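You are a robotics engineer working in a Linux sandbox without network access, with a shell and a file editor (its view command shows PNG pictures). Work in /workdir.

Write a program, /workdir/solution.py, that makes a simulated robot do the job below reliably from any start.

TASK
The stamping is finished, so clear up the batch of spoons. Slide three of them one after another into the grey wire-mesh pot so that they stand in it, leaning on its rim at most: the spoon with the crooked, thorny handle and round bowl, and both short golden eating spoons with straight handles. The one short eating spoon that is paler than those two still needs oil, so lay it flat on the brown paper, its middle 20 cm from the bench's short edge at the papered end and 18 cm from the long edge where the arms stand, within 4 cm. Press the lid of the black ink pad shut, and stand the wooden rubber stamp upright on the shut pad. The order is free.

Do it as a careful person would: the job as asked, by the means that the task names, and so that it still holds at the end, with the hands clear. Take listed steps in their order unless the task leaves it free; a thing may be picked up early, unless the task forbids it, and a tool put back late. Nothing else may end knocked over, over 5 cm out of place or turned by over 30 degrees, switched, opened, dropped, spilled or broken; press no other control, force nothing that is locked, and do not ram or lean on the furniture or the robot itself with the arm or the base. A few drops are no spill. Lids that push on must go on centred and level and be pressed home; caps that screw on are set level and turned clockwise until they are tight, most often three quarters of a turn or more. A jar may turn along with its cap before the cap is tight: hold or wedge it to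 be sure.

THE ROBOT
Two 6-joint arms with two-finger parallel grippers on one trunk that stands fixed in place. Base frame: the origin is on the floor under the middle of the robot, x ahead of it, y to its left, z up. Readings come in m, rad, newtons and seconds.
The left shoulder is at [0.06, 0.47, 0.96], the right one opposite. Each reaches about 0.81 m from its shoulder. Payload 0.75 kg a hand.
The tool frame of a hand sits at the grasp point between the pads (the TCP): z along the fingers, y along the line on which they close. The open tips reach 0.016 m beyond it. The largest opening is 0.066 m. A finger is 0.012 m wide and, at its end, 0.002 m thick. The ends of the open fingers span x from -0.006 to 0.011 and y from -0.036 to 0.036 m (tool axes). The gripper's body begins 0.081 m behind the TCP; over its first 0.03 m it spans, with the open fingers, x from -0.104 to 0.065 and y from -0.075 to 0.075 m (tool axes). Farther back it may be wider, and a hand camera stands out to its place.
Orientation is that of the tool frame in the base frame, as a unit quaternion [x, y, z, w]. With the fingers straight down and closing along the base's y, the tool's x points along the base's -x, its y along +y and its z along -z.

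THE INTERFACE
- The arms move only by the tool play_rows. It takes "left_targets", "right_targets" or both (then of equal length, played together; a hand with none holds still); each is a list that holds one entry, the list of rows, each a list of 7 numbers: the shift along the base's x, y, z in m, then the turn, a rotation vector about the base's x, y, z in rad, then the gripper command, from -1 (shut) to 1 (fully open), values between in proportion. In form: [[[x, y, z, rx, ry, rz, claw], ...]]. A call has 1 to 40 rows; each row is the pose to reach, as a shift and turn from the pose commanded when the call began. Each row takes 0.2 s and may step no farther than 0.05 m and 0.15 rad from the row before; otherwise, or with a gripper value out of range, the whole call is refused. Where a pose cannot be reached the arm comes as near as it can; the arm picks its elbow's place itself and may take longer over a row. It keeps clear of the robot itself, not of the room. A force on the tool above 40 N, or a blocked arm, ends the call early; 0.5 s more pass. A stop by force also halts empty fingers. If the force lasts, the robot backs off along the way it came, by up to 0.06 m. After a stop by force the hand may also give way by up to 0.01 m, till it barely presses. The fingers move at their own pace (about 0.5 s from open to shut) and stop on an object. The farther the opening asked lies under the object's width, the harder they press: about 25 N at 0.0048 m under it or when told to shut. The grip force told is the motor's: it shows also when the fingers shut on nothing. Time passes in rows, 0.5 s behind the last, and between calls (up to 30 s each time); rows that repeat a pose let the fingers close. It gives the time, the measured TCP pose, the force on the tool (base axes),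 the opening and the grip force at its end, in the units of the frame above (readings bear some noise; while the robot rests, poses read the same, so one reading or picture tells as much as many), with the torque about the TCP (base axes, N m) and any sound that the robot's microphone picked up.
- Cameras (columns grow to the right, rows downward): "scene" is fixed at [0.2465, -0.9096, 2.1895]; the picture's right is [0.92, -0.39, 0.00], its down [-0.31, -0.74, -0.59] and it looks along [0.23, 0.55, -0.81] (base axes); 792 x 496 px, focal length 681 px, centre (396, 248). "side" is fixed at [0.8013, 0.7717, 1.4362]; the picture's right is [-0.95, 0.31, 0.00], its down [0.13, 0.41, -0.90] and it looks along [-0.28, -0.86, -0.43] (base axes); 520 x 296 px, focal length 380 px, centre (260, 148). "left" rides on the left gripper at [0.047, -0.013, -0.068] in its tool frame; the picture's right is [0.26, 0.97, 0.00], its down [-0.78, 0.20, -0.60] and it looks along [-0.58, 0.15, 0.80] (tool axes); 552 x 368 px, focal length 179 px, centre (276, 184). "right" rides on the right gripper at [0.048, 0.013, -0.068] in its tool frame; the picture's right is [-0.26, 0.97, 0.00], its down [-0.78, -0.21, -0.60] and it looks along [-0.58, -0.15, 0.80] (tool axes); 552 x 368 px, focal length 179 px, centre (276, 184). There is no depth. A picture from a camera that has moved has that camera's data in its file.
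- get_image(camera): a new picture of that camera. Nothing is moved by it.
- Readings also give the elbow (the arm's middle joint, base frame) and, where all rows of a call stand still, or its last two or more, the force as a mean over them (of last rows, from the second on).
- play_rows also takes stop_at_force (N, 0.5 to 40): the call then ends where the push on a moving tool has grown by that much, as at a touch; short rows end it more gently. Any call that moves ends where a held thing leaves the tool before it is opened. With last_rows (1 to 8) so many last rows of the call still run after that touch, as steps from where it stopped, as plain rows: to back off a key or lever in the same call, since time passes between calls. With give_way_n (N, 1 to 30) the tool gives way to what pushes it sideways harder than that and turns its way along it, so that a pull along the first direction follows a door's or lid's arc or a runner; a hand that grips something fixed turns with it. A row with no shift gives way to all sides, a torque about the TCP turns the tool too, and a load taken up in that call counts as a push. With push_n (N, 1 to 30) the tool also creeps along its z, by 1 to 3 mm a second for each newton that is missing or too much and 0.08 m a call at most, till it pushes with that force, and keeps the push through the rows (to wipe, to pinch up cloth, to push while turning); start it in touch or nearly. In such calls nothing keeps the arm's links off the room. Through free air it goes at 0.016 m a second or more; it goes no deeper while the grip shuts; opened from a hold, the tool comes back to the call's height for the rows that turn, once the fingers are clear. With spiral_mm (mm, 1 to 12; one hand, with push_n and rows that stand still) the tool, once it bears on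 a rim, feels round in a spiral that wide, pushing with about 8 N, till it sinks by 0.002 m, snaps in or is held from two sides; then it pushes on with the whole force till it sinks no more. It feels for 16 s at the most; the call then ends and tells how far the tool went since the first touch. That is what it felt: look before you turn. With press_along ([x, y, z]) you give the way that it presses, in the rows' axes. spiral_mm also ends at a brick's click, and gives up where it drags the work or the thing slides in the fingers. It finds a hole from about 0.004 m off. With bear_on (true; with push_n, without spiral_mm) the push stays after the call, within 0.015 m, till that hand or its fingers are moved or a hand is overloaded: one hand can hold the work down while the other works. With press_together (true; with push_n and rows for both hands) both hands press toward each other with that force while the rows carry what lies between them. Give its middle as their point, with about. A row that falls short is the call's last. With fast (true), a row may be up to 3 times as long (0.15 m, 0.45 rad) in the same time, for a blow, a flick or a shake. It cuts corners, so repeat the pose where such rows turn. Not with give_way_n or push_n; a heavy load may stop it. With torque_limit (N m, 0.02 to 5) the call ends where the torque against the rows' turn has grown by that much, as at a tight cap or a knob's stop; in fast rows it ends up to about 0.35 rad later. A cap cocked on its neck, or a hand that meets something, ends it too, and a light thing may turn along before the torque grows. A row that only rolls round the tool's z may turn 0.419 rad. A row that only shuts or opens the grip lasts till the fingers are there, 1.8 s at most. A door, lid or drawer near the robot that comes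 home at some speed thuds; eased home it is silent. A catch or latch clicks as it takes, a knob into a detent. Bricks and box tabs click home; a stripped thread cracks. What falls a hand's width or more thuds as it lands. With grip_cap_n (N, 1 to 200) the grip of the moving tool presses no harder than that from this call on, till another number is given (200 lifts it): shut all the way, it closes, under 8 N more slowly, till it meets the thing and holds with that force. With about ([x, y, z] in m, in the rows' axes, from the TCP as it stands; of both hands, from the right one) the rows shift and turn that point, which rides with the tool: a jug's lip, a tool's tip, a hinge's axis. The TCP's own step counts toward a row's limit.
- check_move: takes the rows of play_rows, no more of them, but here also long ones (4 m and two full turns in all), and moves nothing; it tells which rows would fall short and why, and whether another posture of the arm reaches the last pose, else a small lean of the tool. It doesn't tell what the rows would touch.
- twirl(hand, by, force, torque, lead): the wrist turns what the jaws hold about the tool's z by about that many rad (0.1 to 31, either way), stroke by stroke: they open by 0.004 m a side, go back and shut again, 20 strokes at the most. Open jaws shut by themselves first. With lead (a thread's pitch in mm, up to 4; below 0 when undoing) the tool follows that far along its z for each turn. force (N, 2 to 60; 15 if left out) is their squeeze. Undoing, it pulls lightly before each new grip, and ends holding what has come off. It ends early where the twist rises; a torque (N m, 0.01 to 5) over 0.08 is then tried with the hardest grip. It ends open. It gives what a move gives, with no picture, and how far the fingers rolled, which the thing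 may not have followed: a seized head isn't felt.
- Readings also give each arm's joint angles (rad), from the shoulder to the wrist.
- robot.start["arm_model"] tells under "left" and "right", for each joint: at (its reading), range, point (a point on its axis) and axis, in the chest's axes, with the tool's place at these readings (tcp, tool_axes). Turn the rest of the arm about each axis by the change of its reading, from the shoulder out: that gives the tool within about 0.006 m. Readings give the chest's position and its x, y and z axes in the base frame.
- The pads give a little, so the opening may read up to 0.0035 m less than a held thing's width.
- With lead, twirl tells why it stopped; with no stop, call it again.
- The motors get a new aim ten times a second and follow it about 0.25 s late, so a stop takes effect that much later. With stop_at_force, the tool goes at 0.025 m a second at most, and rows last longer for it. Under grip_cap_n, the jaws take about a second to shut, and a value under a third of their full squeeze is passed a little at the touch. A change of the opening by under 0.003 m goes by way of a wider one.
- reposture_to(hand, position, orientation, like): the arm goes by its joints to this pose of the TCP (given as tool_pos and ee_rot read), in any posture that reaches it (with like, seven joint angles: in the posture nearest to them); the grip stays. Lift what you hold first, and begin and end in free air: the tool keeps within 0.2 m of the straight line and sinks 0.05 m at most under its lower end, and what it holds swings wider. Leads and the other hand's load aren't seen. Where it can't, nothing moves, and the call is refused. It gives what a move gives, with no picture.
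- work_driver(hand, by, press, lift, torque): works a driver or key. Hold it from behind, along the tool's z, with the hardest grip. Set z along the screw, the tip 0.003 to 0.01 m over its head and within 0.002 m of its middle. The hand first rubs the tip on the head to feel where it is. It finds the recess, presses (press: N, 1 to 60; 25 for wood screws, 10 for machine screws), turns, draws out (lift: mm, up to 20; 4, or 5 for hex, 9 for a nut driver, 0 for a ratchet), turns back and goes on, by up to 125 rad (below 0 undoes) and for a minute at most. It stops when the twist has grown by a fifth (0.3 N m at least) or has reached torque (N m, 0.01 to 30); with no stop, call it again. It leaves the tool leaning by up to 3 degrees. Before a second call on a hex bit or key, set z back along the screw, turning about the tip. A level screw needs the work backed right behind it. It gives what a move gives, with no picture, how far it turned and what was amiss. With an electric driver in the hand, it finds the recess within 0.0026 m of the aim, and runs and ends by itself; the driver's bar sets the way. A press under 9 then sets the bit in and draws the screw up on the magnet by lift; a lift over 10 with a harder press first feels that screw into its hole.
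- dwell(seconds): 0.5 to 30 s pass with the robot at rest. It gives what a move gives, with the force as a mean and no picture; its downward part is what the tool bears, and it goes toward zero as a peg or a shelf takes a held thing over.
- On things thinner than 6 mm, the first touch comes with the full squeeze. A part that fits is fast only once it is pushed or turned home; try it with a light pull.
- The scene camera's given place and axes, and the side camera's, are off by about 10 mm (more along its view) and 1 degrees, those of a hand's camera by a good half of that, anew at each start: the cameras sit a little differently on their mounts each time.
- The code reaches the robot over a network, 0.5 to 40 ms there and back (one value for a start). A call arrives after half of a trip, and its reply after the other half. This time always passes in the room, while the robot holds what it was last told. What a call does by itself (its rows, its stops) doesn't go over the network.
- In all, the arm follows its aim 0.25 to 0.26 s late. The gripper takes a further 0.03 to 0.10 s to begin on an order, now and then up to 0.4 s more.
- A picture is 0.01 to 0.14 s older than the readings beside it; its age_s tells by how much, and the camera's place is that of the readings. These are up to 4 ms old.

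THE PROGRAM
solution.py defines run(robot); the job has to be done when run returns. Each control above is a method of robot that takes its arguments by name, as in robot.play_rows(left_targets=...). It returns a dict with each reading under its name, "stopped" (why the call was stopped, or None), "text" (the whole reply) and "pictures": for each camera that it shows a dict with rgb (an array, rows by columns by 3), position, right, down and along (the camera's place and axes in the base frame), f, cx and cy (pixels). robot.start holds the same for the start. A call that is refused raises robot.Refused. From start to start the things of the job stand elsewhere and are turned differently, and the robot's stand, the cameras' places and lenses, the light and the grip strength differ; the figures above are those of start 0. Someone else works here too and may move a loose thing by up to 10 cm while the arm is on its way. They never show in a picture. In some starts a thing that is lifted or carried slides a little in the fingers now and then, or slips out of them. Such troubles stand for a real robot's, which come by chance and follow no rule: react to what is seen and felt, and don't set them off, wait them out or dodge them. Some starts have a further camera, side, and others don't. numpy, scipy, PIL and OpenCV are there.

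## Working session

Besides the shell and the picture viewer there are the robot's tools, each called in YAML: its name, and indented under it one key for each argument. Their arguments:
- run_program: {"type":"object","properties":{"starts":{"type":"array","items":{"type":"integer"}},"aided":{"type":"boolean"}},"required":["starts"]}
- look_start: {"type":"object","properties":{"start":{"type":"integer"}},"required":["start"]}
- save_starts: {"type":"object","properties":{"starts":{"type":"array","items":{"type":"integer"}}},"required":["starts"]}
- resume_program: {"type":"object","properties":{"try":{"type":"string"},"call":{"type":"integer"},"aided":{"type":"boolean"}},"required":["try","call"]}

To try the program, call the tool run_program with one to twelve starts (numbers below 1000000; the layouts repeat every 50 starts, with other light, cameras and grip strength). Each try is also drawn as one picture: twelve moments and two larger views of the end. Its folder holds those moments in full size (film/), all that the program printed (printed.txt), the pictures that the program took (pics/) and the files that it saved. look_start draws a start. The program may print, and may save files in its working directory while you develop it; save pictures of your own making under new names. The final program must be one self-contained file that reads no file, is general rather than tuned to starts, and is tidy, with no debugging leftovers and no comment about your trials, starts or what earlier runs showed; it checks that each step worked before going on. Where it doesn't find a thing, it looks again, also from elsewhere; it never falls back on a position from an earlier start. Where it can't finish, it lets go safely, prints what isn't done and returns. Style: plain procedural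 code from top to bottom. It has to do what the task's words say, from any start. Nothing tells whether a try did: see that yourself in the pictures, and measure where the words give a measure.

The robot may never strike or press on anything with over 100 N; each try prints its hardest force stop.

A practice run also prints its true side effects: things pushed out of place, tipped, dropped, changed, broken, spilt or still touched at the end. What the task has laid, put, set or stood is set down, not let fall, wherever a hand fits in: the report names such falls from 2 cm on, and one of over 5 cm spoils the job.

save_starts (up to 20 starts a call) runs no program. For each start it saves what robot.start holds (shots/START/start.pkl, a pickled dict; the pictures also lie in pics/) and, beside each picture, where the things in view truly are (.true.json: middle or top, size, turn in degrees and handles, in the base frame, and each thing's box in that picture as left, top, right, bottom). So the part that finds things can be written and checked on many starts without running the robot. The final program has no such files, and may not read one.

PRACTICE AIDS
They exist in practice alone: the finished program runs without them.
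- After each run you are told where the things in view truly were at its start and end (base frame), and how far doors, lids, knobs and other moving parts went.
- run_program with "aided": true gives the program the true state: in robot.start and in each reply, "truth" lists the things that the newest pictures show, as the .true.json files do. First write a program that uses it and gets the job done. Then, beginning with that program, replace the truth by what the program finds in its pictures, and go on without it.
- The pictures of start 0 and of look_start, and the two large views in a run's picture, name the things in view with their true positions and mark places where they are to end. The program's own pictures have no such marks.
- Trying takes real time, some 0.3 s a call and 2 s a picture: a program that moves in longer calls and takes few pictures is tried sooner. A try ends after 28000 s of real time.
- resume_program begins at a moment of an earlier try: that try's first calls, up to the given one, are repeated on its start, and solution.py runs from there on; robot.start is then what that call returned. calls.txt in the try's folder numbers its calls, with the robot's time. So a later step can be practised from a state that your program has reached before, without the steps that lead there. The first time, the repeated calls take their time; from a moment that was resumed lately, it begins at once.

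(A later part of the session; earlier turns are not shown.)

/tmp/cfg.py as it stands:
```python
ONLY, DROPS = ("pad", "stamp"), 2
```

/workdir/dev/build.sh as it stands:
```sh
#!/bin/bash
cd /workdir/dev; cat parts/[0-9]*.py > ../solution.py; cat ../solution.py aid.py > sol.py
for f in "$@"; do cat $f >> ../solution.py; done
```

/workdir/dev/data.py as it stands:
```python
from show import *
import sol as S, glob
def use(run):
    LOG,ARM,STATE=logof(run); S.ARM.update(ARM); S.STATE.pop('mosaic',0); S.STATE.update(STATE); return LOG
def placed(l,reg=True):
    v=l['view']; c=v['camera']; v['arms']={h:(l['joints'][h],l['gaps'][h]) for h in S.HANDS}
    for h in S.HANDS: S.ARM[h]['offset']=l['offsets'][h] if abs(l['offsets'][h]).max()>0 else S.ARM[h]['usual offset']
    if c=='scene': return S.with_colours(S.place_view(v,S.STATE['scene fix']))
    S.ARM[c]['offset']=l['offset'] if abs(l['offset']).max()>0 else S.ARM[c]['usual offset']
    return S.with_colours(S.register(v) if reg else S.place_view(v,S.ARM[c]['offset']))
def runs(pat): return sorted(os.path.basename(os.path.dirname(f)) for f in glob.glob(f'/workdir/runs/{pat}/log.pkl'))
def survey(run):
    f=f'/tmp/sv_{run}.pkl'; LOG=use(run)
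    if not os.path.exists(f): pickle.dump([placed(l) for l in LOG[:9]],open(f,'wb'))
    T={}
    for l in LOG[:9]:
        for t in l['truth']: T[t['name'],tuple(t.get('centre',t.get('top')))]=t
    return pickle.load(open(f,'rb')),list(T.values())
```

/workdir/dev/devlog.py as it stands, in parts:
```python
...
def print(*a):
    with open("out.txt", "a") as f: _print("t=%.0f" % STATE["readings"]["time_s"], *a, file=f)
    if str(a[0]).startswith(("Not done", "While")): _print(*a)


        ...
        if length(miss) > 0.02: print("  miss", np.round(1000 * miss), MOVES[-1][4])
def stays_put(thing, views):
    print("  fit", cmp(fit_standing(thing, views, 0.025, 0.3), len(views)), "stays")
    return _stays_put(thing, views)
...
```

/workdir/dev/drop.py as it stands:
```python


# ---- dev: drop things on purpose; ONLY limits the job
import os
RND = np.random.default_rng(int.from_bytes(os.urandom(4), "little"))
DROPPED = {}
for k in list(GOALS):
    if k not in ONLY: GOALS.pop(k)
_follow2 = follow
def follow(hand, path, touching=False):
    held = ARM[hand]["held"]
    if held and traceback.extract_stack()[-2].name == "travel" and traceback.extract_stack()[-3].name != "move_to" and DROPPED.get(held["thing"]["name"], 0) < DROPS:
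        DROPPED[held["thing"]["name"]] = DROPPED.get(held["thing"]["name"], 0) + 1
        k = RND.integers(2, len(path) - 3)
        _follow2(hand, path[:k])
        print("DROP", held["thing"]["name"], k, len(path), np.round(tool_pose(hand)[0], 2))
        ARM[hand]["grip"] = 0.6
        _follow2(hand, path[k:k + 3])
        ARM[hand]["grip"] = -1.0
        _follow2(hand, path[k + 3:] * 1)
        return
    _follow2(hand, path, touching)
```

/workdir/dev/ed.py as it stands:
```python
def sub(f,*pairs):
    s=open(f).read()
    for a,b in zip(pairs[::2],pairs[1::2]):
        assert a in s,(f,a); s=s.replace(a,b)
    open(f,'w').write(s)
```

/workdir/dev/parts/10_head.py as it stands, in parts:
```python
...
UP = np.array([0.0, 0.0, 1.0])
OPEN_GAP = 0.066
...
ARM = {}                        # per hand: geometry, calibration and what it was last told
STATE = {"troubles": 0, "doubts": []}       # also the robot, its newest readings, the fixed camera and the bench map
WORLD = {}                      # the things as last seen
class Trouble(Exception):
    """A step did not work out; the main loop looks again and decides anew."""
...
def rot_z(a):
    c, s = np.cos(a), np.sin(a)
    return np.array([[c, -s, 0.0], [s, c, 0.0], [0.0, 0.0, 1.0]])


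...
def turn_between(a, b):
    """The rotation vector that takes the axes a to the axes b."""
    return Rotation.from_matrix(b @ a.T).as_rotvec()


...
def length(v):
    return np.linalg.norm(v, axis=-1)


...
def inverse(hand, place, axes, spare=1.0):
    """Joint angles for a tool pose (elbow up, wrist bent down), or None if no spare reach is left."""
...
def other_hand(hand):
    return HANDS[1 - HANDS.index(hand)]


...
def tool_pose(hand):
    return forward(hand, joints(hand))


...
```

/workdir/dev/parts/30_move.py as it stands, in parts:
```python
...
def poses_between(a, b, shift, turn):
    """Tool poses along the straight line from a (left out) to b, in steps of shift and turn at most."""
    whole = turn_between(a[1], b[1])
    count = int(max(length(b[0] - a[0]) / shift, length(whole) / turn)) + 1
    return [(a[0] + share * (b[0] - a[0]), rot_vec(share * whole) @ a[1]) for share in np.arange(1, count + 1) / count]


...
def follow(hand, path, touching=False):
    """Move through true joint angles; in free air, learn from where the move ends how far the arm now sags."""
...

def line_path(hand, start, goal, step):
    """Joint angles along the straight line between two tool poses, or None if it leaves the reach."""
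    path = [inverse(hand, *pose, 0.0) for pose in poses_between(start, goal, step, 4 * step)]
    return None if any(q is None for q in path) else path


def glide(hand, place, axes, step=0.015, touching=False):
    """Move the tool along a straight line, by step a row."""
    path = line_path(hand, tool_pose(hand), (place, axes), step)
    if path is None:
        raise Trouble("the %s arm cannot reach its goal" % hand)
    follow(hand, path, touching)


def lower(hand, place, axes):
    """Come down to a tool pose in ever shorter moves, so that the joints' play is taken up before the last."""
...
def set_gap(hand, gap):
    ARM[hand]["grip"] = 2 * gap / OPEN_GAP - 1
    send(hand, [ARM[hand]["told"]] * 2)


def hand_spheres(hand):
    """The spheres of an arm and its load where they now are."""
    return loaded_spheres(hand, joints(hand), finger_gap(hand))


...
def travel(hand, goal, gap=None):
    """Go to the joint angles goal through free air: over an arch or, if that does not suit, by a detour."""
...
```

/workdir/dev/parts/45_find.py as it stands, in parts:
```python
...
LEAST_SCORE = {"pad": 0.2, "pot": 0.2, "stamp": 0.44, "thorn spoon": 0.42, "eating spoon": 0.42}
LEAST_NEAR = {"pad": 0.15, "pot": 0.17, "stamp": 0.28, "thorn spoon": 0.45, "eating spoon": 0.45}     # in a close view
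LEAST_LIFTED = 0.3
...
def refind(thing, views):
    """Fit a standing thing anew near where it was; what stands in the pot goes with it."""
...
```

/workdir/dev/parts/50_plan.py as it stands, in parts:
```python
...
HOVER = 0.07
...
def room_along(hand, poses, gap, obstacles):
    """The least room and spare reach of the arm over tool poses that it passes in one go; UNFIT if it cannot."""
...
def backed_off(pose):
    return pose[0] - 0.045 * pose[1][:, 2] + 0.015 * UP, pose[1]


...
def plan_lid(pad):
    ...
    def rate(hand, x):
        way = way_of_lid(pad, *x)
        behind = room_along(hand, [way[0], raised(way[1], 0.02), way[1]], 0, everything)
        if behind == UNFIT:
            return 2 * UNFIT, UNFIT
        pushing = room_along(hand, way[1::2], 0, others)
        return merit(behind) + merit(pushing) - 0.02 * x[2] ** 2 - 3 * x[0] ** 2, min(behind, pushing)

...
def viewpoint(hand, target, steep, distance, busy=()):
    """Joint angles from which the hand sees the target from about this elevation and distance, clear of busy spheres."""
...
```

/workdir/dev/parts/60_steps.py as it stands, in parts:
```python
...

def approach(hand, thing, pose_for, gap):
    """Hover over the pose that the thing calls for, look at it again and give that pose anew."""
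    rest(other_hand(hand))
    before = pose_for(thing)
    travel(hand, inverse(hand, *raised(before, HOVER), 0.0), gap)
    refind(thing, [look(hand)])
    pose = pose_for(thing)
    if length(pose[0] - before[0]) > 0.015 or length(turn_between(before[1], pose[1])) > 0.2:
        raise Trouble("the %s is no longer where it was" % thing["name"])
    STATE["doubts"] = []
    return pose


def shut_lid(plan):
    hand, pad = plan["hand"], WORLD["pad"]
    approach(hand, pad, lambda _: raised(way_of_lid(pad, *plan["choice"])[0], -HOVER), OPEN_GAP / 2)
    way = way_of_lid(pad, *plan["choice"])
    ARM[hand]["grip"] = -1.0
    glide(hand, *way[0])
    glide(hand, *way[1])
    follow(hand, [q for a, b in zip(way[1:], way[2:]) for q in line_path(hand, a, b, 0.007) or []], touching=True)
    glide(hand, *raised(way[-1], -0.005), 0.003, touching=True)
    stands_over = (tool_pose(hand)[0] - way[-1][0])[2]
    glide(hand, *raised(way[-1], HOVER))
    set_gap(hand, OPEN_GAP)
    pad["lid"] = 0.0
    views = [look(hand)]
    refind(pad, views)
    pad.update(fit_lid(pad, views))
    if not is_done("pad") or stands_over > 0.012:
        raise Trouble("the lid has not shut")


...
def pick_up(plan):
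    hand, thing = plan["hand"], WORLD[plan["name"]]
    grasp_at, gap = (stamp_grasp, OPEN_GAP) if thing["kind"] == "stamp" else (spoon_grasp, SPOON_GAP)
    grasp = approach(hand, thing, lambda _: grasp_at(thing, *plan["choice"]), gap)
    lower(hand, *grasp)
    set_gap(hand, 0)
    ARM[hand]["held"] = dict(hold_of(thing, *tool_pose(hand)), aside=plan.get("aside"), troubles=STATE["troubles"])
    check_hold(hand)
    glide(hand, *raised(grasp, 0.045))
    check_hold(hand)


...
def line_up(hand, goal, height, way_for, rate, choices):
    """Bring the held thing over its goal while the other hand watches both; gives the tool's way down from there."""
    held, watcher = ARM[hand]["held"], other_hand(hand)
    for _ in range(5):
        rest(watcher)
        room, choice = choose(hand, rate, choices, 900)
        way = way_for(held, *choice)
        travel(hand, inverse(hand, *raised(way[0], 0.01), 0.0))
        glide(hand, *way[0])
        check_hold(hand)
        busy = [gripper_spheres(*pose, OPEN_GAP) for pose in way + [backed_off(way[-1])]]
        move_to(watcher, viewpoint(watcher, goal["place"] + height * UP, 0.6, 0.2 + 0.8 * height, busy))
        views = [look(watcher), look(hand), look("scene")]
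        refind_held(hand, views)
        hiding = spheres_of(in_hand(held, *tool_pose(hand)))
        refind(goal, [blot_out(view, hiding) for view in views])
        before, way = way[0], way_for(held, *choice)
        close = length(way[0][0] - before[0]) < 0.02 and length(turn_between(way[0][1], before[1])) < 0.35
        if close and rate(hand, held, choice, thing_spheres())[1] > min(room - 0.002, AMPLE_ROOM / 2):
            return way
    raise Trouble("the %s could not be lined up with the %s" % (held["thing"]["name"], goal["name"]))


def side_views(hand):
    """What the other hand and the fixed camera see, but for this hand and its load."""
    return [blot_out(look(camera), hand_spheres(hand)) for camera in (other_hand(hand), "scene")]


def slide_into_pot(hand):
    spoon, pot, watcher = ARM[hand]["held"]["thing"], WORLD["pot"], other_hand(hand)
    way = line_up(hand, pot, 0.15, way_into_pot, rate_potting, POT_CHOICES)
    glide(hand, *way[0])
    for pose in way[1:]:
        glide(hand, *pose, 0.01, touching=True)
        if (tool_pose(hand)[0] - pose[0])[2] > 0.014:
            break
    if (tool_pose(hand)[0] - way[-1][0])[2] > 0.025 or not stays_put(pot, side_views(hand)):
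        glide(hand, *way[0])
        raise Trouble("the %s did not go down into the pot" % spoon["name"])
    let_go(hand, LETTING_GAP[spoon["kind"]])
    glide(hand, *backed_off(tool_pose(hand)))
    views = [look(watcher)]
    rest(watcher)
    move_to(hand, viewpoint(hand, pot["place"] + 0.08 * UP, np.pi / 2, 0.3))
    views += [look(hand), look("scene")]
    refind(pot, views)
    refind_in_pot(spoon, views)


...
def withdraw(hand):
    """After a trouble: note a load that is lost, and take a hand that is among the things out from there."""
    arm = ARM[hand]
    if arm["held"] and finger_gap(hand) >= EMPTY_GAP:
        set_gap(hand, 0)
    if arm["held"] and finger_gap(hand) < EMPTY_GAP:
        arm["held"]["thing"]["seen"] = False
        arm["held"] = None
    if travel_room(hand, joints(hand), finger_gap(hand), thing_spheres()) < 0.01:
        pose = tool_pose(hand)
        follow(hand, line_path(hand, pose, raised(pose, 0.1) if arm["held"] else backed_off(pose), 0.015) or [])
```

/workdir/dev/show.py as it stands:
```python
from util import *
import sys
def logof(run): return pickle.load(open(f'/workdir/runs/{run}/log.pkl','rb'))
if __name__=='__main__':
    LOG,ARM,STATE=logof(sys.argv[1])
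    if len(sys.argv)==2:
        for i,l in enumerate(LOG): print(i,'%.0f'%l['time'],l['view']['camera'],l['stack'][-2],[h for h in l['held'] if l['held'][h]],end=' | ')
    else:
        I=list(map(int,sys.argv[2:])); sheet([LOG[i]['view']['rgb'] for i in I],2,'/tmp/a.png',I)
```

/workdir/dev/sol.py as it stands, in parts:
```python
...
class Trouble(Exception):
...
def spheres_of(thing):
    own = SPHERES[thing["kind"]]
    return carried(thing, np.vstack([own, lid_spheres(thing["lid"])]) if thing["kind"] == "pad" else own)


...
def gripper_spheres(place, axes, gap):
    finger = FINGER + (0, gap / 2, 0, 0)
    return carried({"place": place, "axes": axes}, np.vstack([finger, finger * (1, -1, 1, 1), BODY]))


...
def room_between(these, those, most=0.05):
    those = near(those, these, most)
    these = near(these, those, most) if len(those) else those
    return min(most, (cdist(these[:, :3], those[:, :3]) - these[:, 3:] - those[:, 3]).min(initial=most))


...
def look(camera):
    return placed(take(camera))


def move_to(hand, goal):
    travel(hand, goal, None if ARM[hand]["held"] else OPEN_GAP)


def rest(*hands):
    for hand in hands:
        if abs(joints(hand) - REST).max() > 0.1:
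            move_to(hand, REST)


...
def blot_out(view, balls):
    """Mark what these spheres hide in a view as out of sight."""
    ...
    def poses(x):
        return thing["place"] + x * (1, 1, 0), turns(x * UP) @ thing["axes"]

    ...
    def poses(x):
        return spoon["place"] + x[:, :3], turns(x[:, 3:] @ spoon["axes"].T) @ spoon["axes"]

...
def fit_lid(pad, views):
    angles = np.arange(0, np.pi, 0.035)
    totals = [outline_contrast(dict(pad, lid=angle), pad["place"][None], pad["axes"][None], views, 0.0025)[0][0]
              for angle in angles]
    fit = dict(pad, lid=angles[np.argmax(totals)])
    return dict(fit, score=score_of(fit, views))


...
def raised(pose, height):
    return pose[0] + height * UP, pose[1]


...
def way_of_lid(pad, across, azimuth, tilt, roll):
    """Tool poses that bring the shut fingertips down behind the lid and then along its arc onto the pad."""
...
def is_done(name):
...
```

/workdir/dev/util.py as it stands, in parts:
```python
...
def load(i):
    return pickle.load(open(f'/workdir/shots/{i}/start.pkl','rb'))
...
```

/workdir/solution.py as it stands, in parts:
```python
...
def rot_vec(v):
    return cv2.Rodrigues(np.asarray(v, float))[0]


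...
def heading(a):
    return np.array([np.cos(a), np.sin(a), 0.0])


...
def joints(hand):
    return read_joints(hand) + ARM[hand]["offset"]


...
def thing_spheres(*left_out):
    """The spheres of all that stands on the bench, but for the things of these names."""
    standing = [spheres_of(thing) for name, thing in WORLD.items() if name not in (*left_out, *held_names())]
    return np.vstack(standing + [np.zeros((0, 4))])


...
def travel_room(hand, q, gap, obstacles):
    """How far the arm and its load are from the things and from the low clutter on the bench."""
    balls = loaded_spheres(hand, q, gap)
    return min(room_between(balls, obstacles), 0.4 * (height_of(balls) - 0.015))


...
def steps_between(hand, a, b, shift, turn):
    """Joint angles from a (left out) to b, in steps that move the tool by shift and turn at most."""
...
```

View /tmp/a.png

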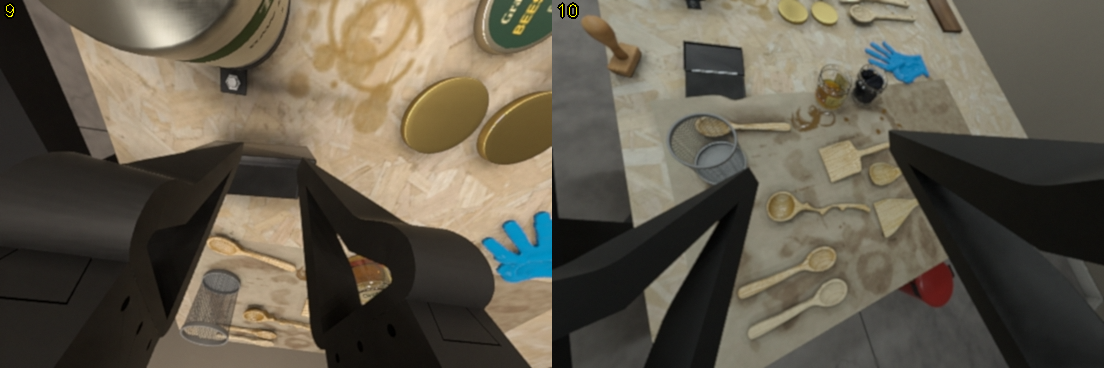

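```bash
cd /workdir/dev && cat > /tmp/e.py <<'E'
from data import *
np.set_printoptions(precision=4,suppress=True)
LOG=use('024_start19')
for i in (9,10):
    p=LOG[i]['world']['pad']; print(i,p['place'],np.degrees(np.arctan2(p['axes'][1,0],p['axes'][0,0])),p['lid'],p['score'])
    print(LOG[i]['world']['bottle']['place'])
ch=[-0.02,2.38,0.09,-2.2]
true=dict(kind='pad',place=np.array([0.539,0.285,0.88])+[-.003,.003,0],axes=S.rot_z(np.radians(95)),lid=1.8)
for i in (9,10):
    way=S.way_of_lid(LOG[i]['world']['pad'],*ch)
    print('way1',way[1][0],way[1][1])
    for h in (0.06,0.04,0.03,0.02,0.01,0):
        g=S.gripper_spheres(*S.raised(way[1],h),0)
        print(h,'room to true pad %.4f'%S.room_between(g,S.spheres_of(true)), 'bottle %.4f'%S.room_between(g,S.spheres_of(LOG[i]['world']['bottle'])))
print(LOG[9]['offset'],LOG[9]['offsets']['left'],LOG[10]['offsets']['left'],S.ARM['left']['usual offset'])
for t in LOG[9]['truth']: print(t)
E
python3 - < /tmp/e.py
```

```text
9 [0.5364 0.2877 0.88  ] 95.04036146205358 1.7500000000000002 0.5259858542925077
[0.492 0.452 0.88 ]
10 [0.5513 0.2818 0.88  ] 112.22909531597828 1.7500000000000002 0.151365345388935
[0.492 0.452 0.88 ]
way1 [0.5503 0.3602 0.9547] [[ 0.1337  0.9889 -0.065 ]
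 [ 0.9896 -0.1297  0.062 ]
 [ 0.0529 -0.0727 -0.996 ]]
0.06 room to true pad 0.0438 bottle 0.0157
0.04 room to true pad 0.0259 bottle 0.0102
0.03 room to true pad 0.0181 bottle 0.0103
0.02 room to true pad 0.0120 bottle 0.0124
0.01 room to true pad 0.0087 bottle 0.0161
0 room to true pad 0.0030 bottle 0.0205
way1 [0.5418 0.3548 0.9547] [[ 0.1337  0.9889 -0.065 ]
 [ 0.9896 -0.1297  0.062 ]
 [ 0.0529 -0.0727 -0.996 ]]
0.06 room to true pad 0.0424 bottle 0.0212
0.04 room to true pad 0.0238 bottle 0.0163
0.03 room to true pad 0.0152 bottle 0.0164
0.02 room to true pad 0.0082 bottle 0.0182
0.01 room to true pad 0.0047 bottle 0.0216
0 room to true pad -0.0006 bottle 0.0183
[-0.0011  0.0042 -0.0084 -0.0087  0.0297 -0.0408] [-0.0011  0.0042 -0.0084 -0.0087  0.0297 -0.0408] [-0.0014  0.0029 -0.0108 -0.0126  0.0307 -0.0398] [-0.0011  0.0042 -0.0084 -0.0087  0.0297 -0.0408]
{'name': 'round thorn spoon', 'centre': [0.631, -0.12, 0.889], 'size': [0.209, 0.054, 0.018], 'yaw': 162.0, 'tilt': 0, 'foot_top_z': [0.88, 0.898]}
{'name': 'brush pot', 'top': [0.478, 0.013, 0.884], 'size': [0.055, 0.055], 'yaw': 172.0}
{'name': 'finished eating spoon', 'centre': [0.54, 0.119, 0.886], 'size': [0.172, 0.04, 0.012], 'yaw': 162.0, 'tilt': 0, 'foot_top_z': [0.88, 0.893]}
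{'name': 'finished eating spoon', 'centre': [0.54, -0.21, 0.886], 'size': [0.172, 0.04, 0.012], 'yaw': 0.0, 'tilt': 0, 'foot_top_z': [0.88, 0.893]}
{'name': 'sanded eating spoon', 'centre': [0.54, -0.27, 0.886], 'size': [0.172, 0.04, 0.012], 'yaw': 0.0, 'tilt': 0, 'foot_top_z': [0.88, 0.892]}
{'name': 'papered oiling area', 'top': [0.78, -0.07, 0.88], 'size': [0.42, 0.72], 'yaw': 90.0}
{'name': 'ink pad lid', 'centre': [0.535, 0.334, 0.924], 'moves': 'turns', 'axis': [-1.0, -0.08, 0.0], 'pivot': [0.536, 0.322, 0.889], 'now': 100.5, 'shut_open': [0.0, 180.0]}
{'name': 'rubber stamp', 'centre': [0.37, 0.237, 0.919], 'size': [0.06, 0.032, 0.078], 'yaw': -113.0, 'tilt': 0, 'foot_top_z': [0.88, 0.958]}
{'name': 'ink pad', 'centre': [0.539, 0.285, 0.887], 'size': [0.106, 0.068, 0.014], 'yaw': 5.0, 'tilt': 0, 'foot_top_z': [0.88, 0.894]}
{'name': 'oil pump', 'centre': [0.525, 0.45, 1.074], 'handles': [[0.5, 0.45, 1.086]], 'moves': 'slides', 'axis': [0.0, 0.0, -1.0], 'now': -0.0, 'shut_open': [0.0, 0.013]}
{'name': 'oil jar lid', 'centre': [0.725, 0.385, 0.885], 'size': [0.08, 0.078, 0.01], 'yaw': 90.0, 'tilt': 0, 'foot_top_z': [0.88, 0.889]}
{'name': 'wax tin lid', 'centre': [0.74, 0.48, 0.884], 'size': [0.076, 0.074, 0.009], 'yaw': 90.0, 'tilt': 0, 'foot_top_z': [0.88, 0.889]}
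{'name': 'rag jar lid', 'centre': [0.815, 0.385, 0.885], 'size': [0.08, 0.078, 0.01], 'yaw': 90.0, 'tilt': 0, 'foot_top_z': [0.88, 0.889]}
{'name': 'linseed oil bottle', 'centre': [0.75, 0.565, 0.959], 'size': [0.056, 0.056, 0.158], 'yaw': 76.0, 'tilt': 0, 'foot_top_z': [0.88, 1.038]}
{'name': 'oil jar', 'centre': [0.737, 0.125, 0.912], 'size': [0.074, 0.073, 0.064], 'yaw': 52.0, 'tilt': 0, 'foot_top_z': [0.88, 0.944]}
{'name': 'beeswax tin', 'centre': [0.825, 0.48, 0.891], 'size': [0.07, 0.07, 0.022], 'yaw': 89.0, 'tilt': 0, 'foot_top_z': [0.88, 0.902]}
```

```bash
cd /workdir && ls runs/024_start19 runs/024_start19/film | head -40; grep -n "" runs/024_start19/calls.txt | sed -n 20,45p | cut -c1-200
```

```text
runs/024_start19:
calls.txt
film
film.png
log.pkl
moves.pkl
out.txt
pics
printed.txt
solution.py

runs/024_start19/film:
00_0s.png
01_12s.png
02_29s.png
03_42s.png
04_49s.png
05_91s.png
06_110s.png
07_126s.png
08_138s.png
09_183s.png
10_206s.png
11_211s.png
20:20 40.2 s play_rows
21:21 42.4 s play_rows
22:22 42.4 s get_image
23:23 45.0 s play_rows
24:24 45.0 s get_image
25:25 48.8 s play_rows
26:26 48.8 s get_image
27:27 82.3 s play_rows
28:28 82.4 s get_image
29:29 83.9 s play_rows
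30:30 85.4 s play_rows
31:31 90.8 s play_rows
32:32 91.7 s play_rows
33:33 95.9 s play_rows
34:34 99.6 s play_rows
35:35 101.9 s play_rows
36:36 102.0 s get_image
37:37 105.3 s play_rows
38:38 106.7 s play_rows
39:39 106.7 s get_image
40:40 110.1 s play_rows
41:41 112.4 s play_rows
42:42 112.5 s get_image
43:43 115.0 s play_rows
44:44 115.1 s get_image
45:45 118.6 s play_rows
```

```bash
cd /workdir && for k in pad pot stam thor gold othe pale; do echo "== $k"; grep -h "  fit $k" runs/01[3-5]*/out.txt runs/02[34]*/out.txt | sed 's/t=[0-9]* *fit [a-z]* //' | tr '\n' ';' | cut -c1-2500; echo; done
```

```text
== pad
0.53[1 7 0];0.42[1 7 0];0.40[1 7 0];0.56[-6 5 0];0.45[-5 6 0];0.44[-4 3 0];0.48[-4 4 0];0.45[-3 4 0];0.31[-6 5 0];0.41[-4 0 0];0.44[-3 2 0];0.33[-4 4 0];0.39[2 1 0];0.41[-3 3 0];0.41[-4 2 0];0.48[8 -2 0];0.47[10 -4 0];0.37[11 -1 0];0.31[-8 -8 0];0.08[-9 37 0];0.45[4 -4 0];0.43[3 -4 0];0.58[-0 5 0];0.43[-1 3 0];0.39[-2 5 0];0.47[-0 6 0];0.42[-0 6 0];0.38[2 4 0];0.43[-0 4 0];0.48[2 4 0];0.51[2 4 0];0.31[2 -5 0];0.44[3 0 0];0.48[-3 4 0];0.42[-4 4 0];0.52[-2 1 0];0.51[-1 2 0];0.42[2 1 0];0.43[1 1 0];0.37[-7 -6 0] stays;0.46[8 0 0];0.41[7 2 0];0.32[7 1 0];0.33[-3 7 0] stays;0.55[-1 5 0];0.43[-0 6 0];0.39[1 4 0];0.45[0 3 0] stays;0.50[3 -2 0];0.41[4 -1 0];0.40[4 -2 0];0.40[6 -2 0] stays;0.48[-3 -1 -2 t0/3];0.22[4 -6 -2 t0/3];0.52[1 3 0];0.40[0 7 0];0.45[1 3 0];0.45[0 4 0] stays;0.15[12 -3 0];

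== pot
0.45[5 6 0];0.39[4 8 0];0.43[2 8 0];0.34[2 8 0];0.34[3 6 0];0.41[5 9 0];0.37[3 6 0];0.45[-3 6 0];0.44[-3 6 0];0.30[-3 7 0];0.40[-4 2 0];0.36[-5 5 0];0.47[-5 7 0];0.47[-5 8 0];0.35[-6 7 0];0.40[-4 0 0];0.39[-5 0 0];0.32[-8 6 0];0.36[-5 4 0];0.36[-5 4 0];0.28[-6 3 0];0.38[-4 4 0];0.37[-5 3 0];0.38[-5 3 0];0.36[-5 4 0];0.31[-6 0 0];0.37[-2 1 0];0.33[-1 -2 0];0.34[-3 4 0];0.36[-1 5 0];0.37[-1 5 0];0.37[-3 5 -0];0.34[-0 5 -0];0.35[-2 3 -0];0.45[-5 -7 0];0.31[-1 -3 0];0.44[6 -1 0];0.40[5 -1 0];0.41[4 -3 0];0.26[1 -3 0];0.48[-1 -5 0];0.35[-1 -5 0];0.45[-1 -3 0];0.32[-1 -4 0];0.49[-2 -5 0];0.32[-3 -5 0];0.54[3 5 0];0.41[1 4 0];0.49[2 6 0];0.38[2 5 0];0.48[3 6 0];0.48[3 6 0];0.35[2 4 0];0.49[2 5 0];0.40[1 1 0];0.48[1 2 0];0.33[1 4 0];0.45[2 5 0];0.39[1 4 0];0.50[1 2 0];0.38[0 5 0];0.46[3 4 0];0.39[1 2 0];0.43[-0 -1 0];0.45[0 -0 0] stays;0.37[-1 2 0];0.41[0 2 0];0.45[1 2 0] stays;0.35[-1 -1 0];0.37[0 2 0];0.38[0 2 0] stays;0.33[-3 -2 0];0.45[6 0 0];0.47[6 0 0] stays;0.35[6 -6 0];0.42[1 -1 0];0.42[4 -4 0] stays;0.37[5 1 0];0.38[3 5 0];0.43[2 8 0] stays;0.33[4 -0 0];0.48[2 4 0];0.47[2 5 0] stays;0.41[1 3 0];0.45[-0 2 0];0.51[1 -0 0] stays;0.33[1 1 0];0.45[1 4 0];0.44[1 5 0] stays;0.40[1 3 0];0.45[2 -4 0];0.49[3 -4 0] stays;0.40[2 -3 0];0.38[4 -1 0];0.41[5 0 0] stays;0.35[2 -3 0];0.35[1 -2 0];0.35[0 -3 0] stays;0.32[-1 -5 0];

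== stam
0.55[2 7 0];0.62[2 7 0];0.49[-4 4 0];0.53[-4 4 0];0.40[-8 5 0];0.55[-6 1 0];0.46[-3 2 0];0.56[-3 1 0];0.40[7 -2 0];0.40[9 -2 0];0.49[1 -2 0];0.56[1 -3 0];0.55[-3 2 0];0.50[-0 6 0];0.51[-0 5 0];0.43[1 2 0];0.49[1 3 0];0.57[-0 6 0];0.19[370 424 0];0.56[-1 0 0];0.66[-3 2 0];0.46[-0 3 0 t0/1];0.56[-1 3 0];0.58[8 2 0 t0/1];0.45[8 -0 0];0.45[2 1 0];0.52[2 3 0];0.49[3 -0 0];0.58[2 -2 0];0.50[-1 1 0];0.56[5 2 0];0.58[5 2 0];0.53[5 2 0];0.61[4 4 0];

== thor
0.73[6 9 0];0.70[5 9 1 t86/88];0.73[-3 6 0];0.75[-1 5 0];0.68[-6 3 1 t90/88];0.70[-3 4 0];0.60[0 -13 3 t107/72];0.71[0 3 0];0.72[2 -0 2 t83/85];0.69[4 -1 0];0.51[4 -1 17 t97/79];0.73[-0 -4 0];0.66[-0 -1 0];0.71[-2 -5 4 t86/90];0.67[3 5 0];0.70[5 4 0];0.58[3 19 4 t106/67];0.66[5 5 0];0.66[5 6 0];0.71[2 6 0];0.67[1 2 4 t69/67];0.69[4 6 0];0.70[3 2 0];0.63[-2 0 7 t83/82];0.65[4 0 0];0.65[4 5 0];0.69[3 2 0];0.70[2 2 0];0.68[0 3 0];0.71[2 2 4 t101/91];0.65[7 4 0];0.64[3 7 0];0.68[-0 6 0];0.67[0 5 1 t67/66];0.61[6 -3 0];0.61[1 1 0];0.69[-0 -2 0];0.64[-6 12 3 t84/77];

== gold
0.79[6 7 0];0.60[3 7 1 t62/61];0.82[-2 4 0];0.66[-4 4 0 t55/55];0.81[-2 1 0];0.59[-3 2 2 t72/75];0.79[-1 2 0];0.64[-1 5 3 t66/65];0.76[-2 -3 0];0.47[7 1 -1 t71/64];0.77[1 -6 0];0.63[-2 -6 1 t63/64];0.81[3 6 0];0.82[5 6 0];0.59[3 4 1 t109/64];0.81[4 3 0];0.63[2 3 2 t54/55];0.80[4 4 0];0.65[2 5 2 t77/77];0.79[6 0 0];0.62[1 2 2 t72/70];0.80[7 -3 0];0.67[6 -2 1 t55/56];0.79[4 3 0];0.65[2 3 0 t54/55];0.77[6 -4 0];0.66[3 -2 2 t63/64];

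== othe
0.77[5 8 0];0.66[7 6 2 t56/57];0.80[-1 4 0];0.63[-7 6 2 t67/70];0.79[-6 3 0];0.60[-6 2 -1 t68/55];0.70[0 3 0 t0/1];0.64[-1 1 1 t58/56];0.73[9 -2 0];0.81[5 -2 0];0.76[7 -2 0];0.81[6 -1 0];0.53[4 -3 2 t55/57];0.81[-1 -4 0 t0/1];0.70[-0 -3 0];0.71[-0 -3 0];0.64[-1 -6 2 t58/57];0.81[2 5 0];0.78[3 4 0];0.77[3 5 0];0.58[3 5 0 t57/55];0.78[1 5 0];0.58[2 0 2 t68/67];0.75[4 5 0];0.71[2 6 0];0.78[-1 4 0];0.58[1 2 1 t55/55];0.80[0 1 0];0.64[0 -0 -0 t56/55];0.78[7 -0 0];0.76[2 5 0];0.60[2 -0 2 t66/68];0.75[3 -8 0];0.71[8 -5 0];0.79[4 -3 0];0.61[4 -5 1 t56/56];

== pale
0.79[10 6 0];0.78[4 6 0];0.82[-2 5 0];0.77[-2 6 0];0.78[-1 0 0 t0/1];0.79[-5 1 0];0.79[0 1 0];0.76[1 0 0];0.77[-1 2 0];0.78[2 -2 0];0.75[2 -4 0];0.75[-4 -5 0];0.76[-3 -5 0];0.80[7 5 0];0.81[5 5 0];0.76[3 5 0];0.75[2 5 0];0.76[2 5 0];0.75[2 4 0];0.75[1 5 0];0.77[2 6 0];0.75[3 6 0];0.78[2 8 0];0.78[2 9 0];0.75[1 8 0];0.78[2 7 0];0.78[2 7 0 t0/1];0.79[5 4 0];0.79[5 3 0];0.80[3 4 0];0.75[3 5 0];0.76[1 1 0];0.75[-1 1 0];0.77[2 1 0];0.77[1 1 0];0.77[2 1 0];0.77[1 1 0];0.77[1 1 0];0.76[3 -0 0];0.77[0 1 0];0.74[2 1 0];0.76[0 5 0];0.75[0 5 0];0.75[-1 -3 0];0.71[-1 -1 0];
```

```bash
cd /workdir/dev && cat > /tmp/e.py <<'E'
from ed import sub
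sub('parts/60_steps.py',
'''def approach(hand, thing, pose_for, gap):
    """Hover over the pose that the thing calls for, look at it again and give that pose anew."""
    rest(other_hand(hand))
    before = pose_for(thing)
    travel(hand, inverse(hand, *raised(before, HOVER), 0.0), gap)
    refind(thing, [look(hand)])
    pose = pose_for(thing)
    if length(pose[0] - before[0]) > 0.015 or length(turn_between(before[1], pose[1])) > 0.2:
        raise Trouble("the %s is no longer where it was" % thing["name"])
    STATE["doubts"] = []
    return pose


def shut_lid(plan):
    hand, pad = plan["hand"], WORLD["pad"]
    approach(hand, pad, lambda _: raised(way_of_lid(pad, *plan["choice"])[0], -HOVER), OPEN_GAP / 2)
    way = way_of_lid(pad, *plan["choice"])
    ARM[hand]["grip"] = -1.0
    glide(hand, *way[0])
    glide(hand, *way[1])
    follow(hand, [q for a, b in zip(way[1:], way[2:]) for q in line_path(hand, a, b, 0.007) or []], touching=True)
    glide(hand, *raised(way[-1], -0.005), 0.003, touching=True)
    stands_over = (tool_pose(hand)[0] - way[-1][0])[2]
    glide(hand, *raised(way[-1], HOVER))
    set_gap(hand, OPEN_GAP)
    pad["lid"] = 0.0
    views = [look(hand)]
    refind(pad, views)
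    pad.update(fit_lid(pad, views))
    if not is_done("pad") or stands_over > 0.012:
        raise Trouble("the lid has not shut")
''',
'''def check_place(thing, views, tolerance):
    """Look at a thing again before touching it; no part of it may have moved by more than the tolerance."""
    before = spheres_of(thing)
    refind(thing, views)
    if thing["kind"] == "pad":
        thing.update(fit_lid(thing, views))
    if length(spheres_of(thing) - before).max() > tolerance:
        raise Trouble("the %s is no longer where it was" % thing["name"])
    STATE["doubts"] = []


def watch(hand, way, thing, height):
    """Bring the other hand to where it sees the thing, up to that height over it, while this hand goes its way."""
    busy = [gripper_spheres(*pose, OPEN_GAP) for pose in way + [backed_off(way[-1])]]
    watcher = other_hand(hand)
    move_to(watcher, viewpoint(watcher, thing["place"] + height * UP, 0.6, 0.2 + 0.8 * height, busy))


def side_views(hand):
    """What the other hand and the fixed camera see, but for this hand and its load."""
    return [blot_out(look(camera), hand_spheres(hand)) for camera in (other_hand(hand), "scene")]


def shut_lid(plan):
    hand, pad = plan["hand"], WORLD["pad"]
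    way = way_of_lid(pad, *plan["choice"])
    rest(other_hand(hand))
    set_gap(hand, 0)
    travel(hand, inverse(hand, *way[0], 0.0))
    watch(hand, way, pad, 0.05)
    check_place(pad, [look(hand)] + side_views(hand), 0.022)
    way = way_of_lid(pad, *plan["choice"])
    glide(hand, *way[0])
    glide(hand, *way[1])
    check_place(pad, [look(hand)] + side_views(hand), 0.01)
    follow(hand, path_through(hand, way[2:], 0.007), touching=True)
    glide(hand, *raised(way[-1], -0.005), 0.003, touching=True)
    stands_over = (tool_pose(hand)[0] - way[-1][0])[2]
    glide(hand, *raised(way[-1], HOVER))
    set_gap(hand, OPEN_GAP)
    pad["lid"] = 0.0
    check_place(pad, [look(hand)] + side_views(hand), np.inf)
    if not is_done("pad") or stands_over > 0.012:
        raise Trouble("the lid has not shut")
''',
'''    grasp = approach(hand, thing, lambda _: grasp_at(thing, *plan["choice"]), gap)
    lower(hand, *grasp)
''',
'''    rest(other_hand(hand))
    travel(hand, inverse(hand, *raised(grasp_at(thing, *plan["choice"]), HOVER), 0.0), gap)
    check_place(thing, [look(hand)], 0.022)
    grasp = grasp_at(thing, *plan["choice"])
    lower(hand, *grasp)
''',
'''        busy = [gripper_spheres(*pose, OPEN_GAP) for pose in way + [backed_off(way[-1])]]
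        move_to(watcher, viewpoint(watcher, goal["place"] + height * UP, 0.6, 0.2 + 0.8 * height, busy))
''',
'''        watch(hand, way, goal, height)
''',
'''def side_views(hand):
    """What the other hand and the fixed camera see, but for this hand and its load."""
    return [blot_out(look(camera), hand_spheres(hand)) for camera in (other_hand(hand), "scene")]


def slide_into_pot''','def slide_into_pot',
'''        pose = tool_pose(hand)
        follow(hand, line_path(hand, pose, raised(pose, 0.1) if arm["held"] else backed_off(pose), 0.015) or [])
''',
'''        pose = tool_pose(hand)
        way = poses_between(pose, raised(pose, 0.1) if arm["held"] else backed_off(pose), 0.015, 0.06)
        follow(hand, list(itertools.takewhile(lambda q: q is not None, (inverse(hand, *pose, 0.0) for pose in way))))
''')
sub('parts/30_move.py',
'''def line_path(hand, start, goal, step):
    """Joint angles along the straight line between two tool poses, or None if it leaves the reach."""
    path = [inverse(hand, *pose, 0.0) for pose in poses_between(start, goal, step, 4 * step)]
    return None if any(q is None for q in path) else path


def glide(hand, place, axes, step=0.015, touching=False):
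    """Move the tool along a straight line, by step a row."""
    path = line_path(hand, tool_pose(hand), (place, axes), step)
    if path is None:
        raise Trouble("the %s arm cannot reach its goal" % hand)
    follow(hand, path, touching)
''',
'''def path_through(hand, way, step):
    """Joint angles along straight lines from where the tool is through these tool poses."""
    path = [inverse(hand, *pose, 0.0) for a, b in zip([tool_pose(hand)] + way, way) for pose in poses_between(a, b, step, 4 * step)]
    if any(q is None for q in path):
        raise Trouble("the %s arm cannot reach its goal" % hand)
    return path


def glide(hand, place, axes, step=0.015, touching=False):
    """Move the tool along a straight line, by step a row."""
    follow(hand, path_through(hand, [(place, axes)], step), touching)
''')
sub('parts/50_plan.py',
'''        pushing = room_along(hand, way[1::2], 0, others)
''','''        pushing = room_along(hand, way[1::2] + [raised(way[-1], HOVER)], 0, others)
''')
sub('parts/45_find.py','LEAST_NEAR = {"pad": 0.15,','LEAST_NEAR = {"pad": 0.2,')
E
python3 - < /tmp/e.py; grep -n "line_path\|approach" parts/*.py devlog.py drop.py aid.py t_*.py | head; cat t_order.py
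```

```text
parts/50_plan.py:5:SPOON_GAP = 0.042               # the opening with which a spoon is approached
t_ref.py:32:        if fn=='approach':
t_travel.py:6:        if l['stack'][-2]=='approach' and LOG[i+1]['stack'][-2] in('line_up','lay_down') and done<7:
from util import *
import sol as S, time, sys
for s in map(int,sys.argv[1:]):
    st=load(s); S.STATE['readings']=st; S.set_up_arms(st); S.STATE['troubles']=0
    W=S.WORLD; W.clear(); W.update(S.world_from_truth(truth(s)))
    S.STATE['corner']=c=np.array([t for t in truth(s) if t['name'].startswith('paper')][0]['top'][:2])+(-.26,-.04)-(.18,.2)
    S.note('clutter',{"kind": "clutter", "place": S.on_bench(c), "axes": np.eye(3)})
    out=[]; begun=[]
    def tag(p): return '%s%s%s%.0f'%(p['name'][:2],p['hand'][0].upper(),'~' if p.get('aside') else '',p['room']*1000)
    def shut(p): out.append(tag(p)); W['pad']['lid']=0
    def pick(p):
        t=W[p['name']]; h=p['hand']; out.append(tag(p))
        if p['name']=='stamp': t['place']=S.carried(W['pad'],(0,0,.017)); return
        held=S.ARM[h]['held']=S.hold_of(t,*S.spoon_grasp(t,*p['choice']))
        try:
            if p.get('aside'):
                r,x=S.choose(h,S.rate_aside,S.ASIDE_CHOICES,1500); t.update(place=S.on_bench(t['place'][:2]+x[:2]),axes=S.rot_z(x[2])@t['axes']); out.append('%s>%s%.0f'%(p['choice'].round(2).tolist(),x[:3].round(2).tolist(),r*1000))
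            elif p['name']=='pale spoon':
                r,x=S.choose(h,S.rate_oiling,S.OILING_CHOICES,480); t.update(place=S.on_bench(c+S.OILING_SPOT+x[:2]),axes=S.rot_z(x[2])@t['axes'])
            else:
                r,x=S.choose(h,S.rate_potting,S.POT_CHOICES,900); o=-.025; lean=np.arctan2(np.sqrt(.034**2-x[4]**2)-o,.093)
                t['place'],t['axes']=S.spoon_in_pot(t['kind'],x[0],lean,x[2],o,x[4])
                if r<.006: out.append('(%.0f)'%(r*1000))
        finally: S.ARM[h]['held']=None
    S.shut_lid,S.pick_up=shut,pick
    while S.undone() and S.STATE['troubles']<3:
        try: S.begin_next(begun)
        except S.Trouble as e: out.append('!'+str(e)[:12]); S.STATE['troubles']+=1
    print(s,' '.join(out),S.undone() or '',flush=True)
```

```bash
cd /workdir/dev && cat > /tmp/e.py <<'E'
from ed import sub
sub('parts/60_steps.py',
'def check_place(thing, views, tolerance):','def check_place(thing, views, tolerance=0.022):',
'check_place(pad, [look(hand)] + side_views(hand), 0.022)','check_place(pad, [look(hand)] + side_views(hand))',
'''    check_place(pad, [look(hand)] + side_views(hand), np.inf)
    if not''','''    check_place(pad, [look(hand)] + side_views(hand))
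    rest(other_hand(hand))
    if not''',
'check_place(thing, [look(hand)], 0.022)','check_place(thing, [look(hand)])',
'''        pose = tool_pose(hand)
        way = poses_between(pose, raised(pose, 0.1) if arm["held"] else backed_off(pose), 0.015, 0.06)
        follow(hand, list(itertools.takewhile(lambda q: q is not None, (inverse(hand, *pose, 0.0) for pose in way))))
''','''        here = tool_pose(hand)
        way = poses_between(here, raised(here, 0.1) if arm["held"] else backed_off(here), 0.015, 0.06)
        follow(hand, [q for q in (inverse(hand, *pose, 0.0) for pose in way) if q is not None])
''')
sub('devlog.py','''def stays_put(thing, views):''','''_check_place = check_place
def check_place(thing, views, tolerance=0.022):
    before = spheres_of(thing)
    try: _check_place(thing, views, tolerance)
    finally:
        if thing["kind"] == "pad" or length(spheres_of(thing) - before).max() > 0.012: print("    moved %.0f mm" % (1000 * length(spheres_of(thing) - before).max()), thing.get("lid"))
def stays_put(thing, views):''')
sub('drop.py','''        ARM[hand]["grip"] = 0.6
''','''        if TIP_OVER:
            place, axes = tool_pose(hand)
            for a in RND.uniform(-np.pi, np.pi, 50):
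                q = inverse(hand, place, rot_vec(TIP_OVER * heading(a)) @ axes, 0.0)
                if q is not None and abs(q - joints(hand)).max() < 1.2 and travel_room(hand, q, OPEN_GAP, thing_spheres()) > 0.005: break
            _follow2(hand, steps_between(hand, joints(hand), q, 0.04, 0.12))
            ARM[hand]["grip"] = 0.9
            _follow2(hand, [q] * 3)
            ARM[hand]["grip"] = -1.0
            _follow2(hand, [q] * 3)
            raise Trouble("dropped")
        ARM[hand]["grip"] = 0.6
''')
E
python3 - < /tmp/e.py; echo 'ONLY, DROPS, TIP_OVER = ("pad","stamp"), 1, 0.75' > /tmp/cfg.py; ./build.sh devlog.py /tmp/cfg.py drop.py; python3 -c "import ast;ast.parse(open('/workdir/solution.py').read())"
```

```text
(no output)
```

run_program:
  starts: [19,20,21,22]
  aided: true

```text
start 19: the program ran to its end; ended at 333 s after 148 calls; force stops 0; side effects: none; picture: runs/025_start19/film.png
truly, at the start (base frame, m): round thorn spoon middle [0.631, -0.12, 0.889], turned 162.0 degrees; brush pot top [0.478, 0.013, 0.884], turned 172.0 degrees; finished eating spoon middle [0.54, 0.119, 0.886], turned 162.0 degrees; finished eating spoon middle [0.54, -0.21, 0.886], turned 0.0 degrees; sanded eating spoon middle [0.54, -0.27, 0.886], turned 0.0 degrees; papered oiling area top [0.78, -0.07, 0.88], turned 90.0 degrees; ink pad lid middle [0.535, 0.334, 0.924], turned to 100.5 degrees (shut 0.0, open 180.0); rubber stamp middle [0.37, 0.237, 0.919], turned -113.0 degrees; ink pad middle [0.539, 0.285, 0.887], turned 5.0 degrees; brush pot middle [0.478, 0.013, 0.929], turned 172.0 degrees; oil pump middle [0.525, 0.45, 1.074], slid to -0.0 (shut 0.0, open 0.013)
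truly, at the end (base frame, m): round thorn spoon middle [0.631, -0.12, 0.889], turned 162.0 degrees; brush pot top [0.478, 0.013, 0.884], turned 172.0 degrees; finished eating spoon middle [0.54, 0.119, 0.886], turned 162.0 degrees; finished eating spoon middle [0.54, -0.21, 0.886], turned 0.0 degrees; sanded eating spoon middle [0.54, -0.27, 0.886], turned 0.0 degrees; papered oiling area top [0.78, -0.07, 0.88], turned 90.0 degrees; ink pad lid middle [0.54, 0.285, 0.895], turned to -0.0 degrees (shut 0.0, open 180.0); rubber stamp middle [0.542, 0.287, 0.936], turned 152.0 degrees; ink pad middle [0.54, 0.285, 0.887], turned 5.0 degrees; oil pump middle [0.525, 0.45, 1.074], slid to -0.0 (shut 0.0, open 0.013); warming plate plug middle [0.415, 0.71, 0.975], turned 90.0 degrees; warming plate cord middle [0.451, 0.662, 0.894]
truly, parts that move: ink pad lid turns from 0 (shut) to 180 (open) degrees: 100.5 at the start, -0 to 100.5 on the way, -0 at the end; oil pump slides from 0 (shut) to 13 (open) mm: -0 at the start, -0 to -0 on the way, -0 at the end

start 20: the program ran to its end; ended at 450 s after 203 calls; force stops 2, the hardest at 52 N; side effects: something was spilt; picture: runs/025_start20/film.png
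truly, at the start (base frame, m): round thorn spoon middle [0.581, -0.07, 0.889], turned 162.0 degrees; brush pot top [0.476, 0.052, 0.884], turned 11.0 degrees; finished eating spoon middle [0.49, 0.161, 0.886], turned 0.0 degrees; finished eating spoon middle [0.49, -0.159, 0.886], turned 0.0 degrees; sanded eating spoon middle [0.49, -0.219, 0.886], turned 0.0 degrees; papered oiling area top [0.73, -0.02, 0.88], turned 90.0 degrees; ink pad lid middle [0.457, 0.393, 0.925], turned to 102.5 degrees (shut 0.0, open 180.0); rubber stamp middle [0.407, 0.368, 0.919], turned 75.0 degrees; ink pad middle [0.505, 0.409, 0.889], turned 107.0 degrees; oil pump middle [0.474, 0.5, 1.074], slid to -0.0 (shut 0.0, open 0.013); brush pot middle [0.476, 0.052, 0.929], turned 11.0 degrees; oil jar middle [0.687, 0.175, 0.912], turned 52.0 degrees; oil jar lid middle [0.675, 0.435, 0.885], turned 90.0 degrees
truly, at the end (base frame, m): round thorn spoon middle [0.581, -0.07, 0.889], turned 162.0 degrees; brush pot top [0.476, 0.052, 0.884], turned 11.0 degrees; finished eating spoon middle [0.49, 0.161, 0.886], turned 0.0 degrees; finished eating spoon middle [0.49, -0.159, 0.886], turned 0.0 degrees; sanded eating spoon middle [0.49, -0.219, 0.886], turned 0.0 degrees; papered oiling area top [0.73, -0.02, 0.88], turned 90.0 degrees; ink pad lid middle [0.506, 0.407, 0.896], turned to -0.0 degrees (shut 0.0, open 180.0); rubber stamp middle [0.512, 0.407, 0.938], turned 179.0 degrees; ink pad middle [0.506, 0.407, 0.889], turned 106.0 degrees; oil pump middle [0.474, 0.5, 1.074], slid to -0.0 (shut 0.0, open 0.013)
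truly, parts that move: ink pad lid turns from 0 (shut) to 180 (open) degrees: 102.5 at the start, -0 to 102.5 on the way, -0 at the end; oil pump slides from 0 (shut) to 13 (open) mm: -0 at the start, -0 to 2.6 on the way, -0 at the end

start 21: the program ran to its end; ended at 402 s after 180 calls; force stops 0; side effects: none; picture: runs/025_start21/film.png
truly, at the start (base frame, m): round thorn spoon middle [0.581, -0.12, 0.889], turned 162.0 degrees; brush pot top [0.405, 0.011, 0.884], turned -139.0 degrees; finished eating spoon middle [0.53, 0.141, 0.886], turned 156.0 degrees; finished eating spoon middle [0.49, -0.209, 0.886], turned 0.0 degrees; sanded eating spoon middle [0.472, -0.285, 0.886], turned -8.0 degrees; papered oiling area top [0.73, -0.07, 0.88], turned 90.0 degrees; ink pad lid middle [0.344, 0.256, 0.924], turned to 100.5 degrees (shut 0.0, open 180.0); rubber stamp middle [0.348, 0.3, 0.919], turned -96.0 degrees; ink pad middle [0.333, 0.208, 0.887], turned -13.0 degrees; brush pot middle [0.405, 0.011, 0.929], turned -139.0 degrees; oil pump middle [0.474, 0.45, 1.074], slid to -0.0 (shut 0.0, open 0.013); oil jar middle [0.687, 0.125, 0.912], turned 52.0 degrees
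truly, at the end (base frame, m): round thorn spoon middle [0.581, -0.12, 0.889], turned 162.0 degrees; brush pot top [0.405, 0.011, 0.884], turned -139.0 degrees; finished eating spoon middle [0.53, 0.141, 0.886], turned 156.0 degrees; finished eating spoon middle [0.49, -0.209, 0.886], turned 0.0 degrees; sanded eating spoon middle [0.472, -0.285, 0.886], turned -8.0 degrees; papered oiling area top [0.73, -0.07, 0.88], turned 90.0 degrees; ink pad lid middle [0.335, 0.203, 0.895], turned to -0.0 degrees (shut 0.0, open 180.0); rubber stamp middle [0.335, 0.202, 0.936], turned -122.0 degrees; ink pad middle [0.335, 0.203, 0.887], turned -13.0 degrees; oil pump middle [0.474, 0.45, 1.074], slid to -0.0 (shut 0.0, open 0.013); warming plate plug middle [0.365, 0.71, 0.975], turned 90.0 degrees; warming plate cord middle [0.4, 0.662, 0.894]
truly, parts that move: ink pad lid turns from 0 (shut) to 180 (open) degrees: 100.5 at the start, -0 to 100.5 on the way, -0 at the end; oil pump slides from 0 (shut) to 13 (open) mm: -0 at the start, -0 to -0 on the way, -0 at the end

start 22: the program ran to its end; ended at 312 s after 143 calls; force stops 0; side effects: none; picture: runs/025_start22/film.png
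truly, at the start (base frame, m): round thorn spoon middle [0.581, -0.12, 0.889], turned 162.0 degrees; brush pot top [0.395, -0.012, 0.884], turned 131.0 degrees; finished eating spoon middle [0.489, 0.131, 0.886], turned -7.0 degrees; finished eating spoon middle [0.49, -0.21, 0.886], turned 0.0 degrees; sanded eating spoon middle [0.49, -0.27, 0.886], turned 0.0 degrees; papered oiling area top [0.73, -0.07, 0.88], turned 90.0 degrees; ink pad lid middle [0.433, 0.291, 0.924], turned to 100.5 degrees (shut 0.0, open 180.0); rubber stamp middle [0.339, 0.293, 0.919], turned 130.0 degrees; ink pad middle [0.458, 0.249, 0.887], turned 31.0 degrees; brush pot middle [0.395, -0.012, 0.929], turned 131.0 degrees; oil pump middle [0.475, 0.45, 1.074], slid to -0.0 (shut 0.0, open 0.013); oil jar middle [0.687, 0.125, 0.912], turned 52.0 degrees
truly, at the end (base frame, m): round thorn spoon middle [0.581, -0.12, 0.889], turned 162.0 degrees; brush pot top [0.395, -0.012, 0.884], turned 131.0 degrees; finished eating spoon middle [0.489, 0.131, 0.886], turned -7.0 degrees; finished eating spoon middle [0.49, -0.21, 0.886], turned 0.0 degrees; sanded eating spoon middle [0.49, -0.27, 0.886], turned 0.0 degrees; papered oiling area top [0.73, -0.07, 0.88], turned 90.0 degrees; ink pad lid middle [0.46, 0.248, 0.895], turned to -0.0 degrees (shut 0.0, open 180.0); rubber stamp middle [0.462, 0.246, 0.936], turned -36.0 degrees; ink pad middle [0.46, 0.247, 0.887], turned 31.0 degrees; oil pump middle [0.475, 0.45, 1.074], slid to -0.0 (shut 0.0, open 0.013); warming plate plug middle [0.365, 0.71, 0.975], turned 90.0 degrees; warming plate cord middle [0.401, 0.662, 0.894]
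truly, parts that move: ink pad lid turns from 0 (shut) to 180 (open) degrees: 100.5 at the start, -0 to 100.5 on the way, -0 at the end; oil pump slides from 0 (shut) to 13 (open) mm: -0 at the start, -0 to 2.1 on the way, -0 at the end
```

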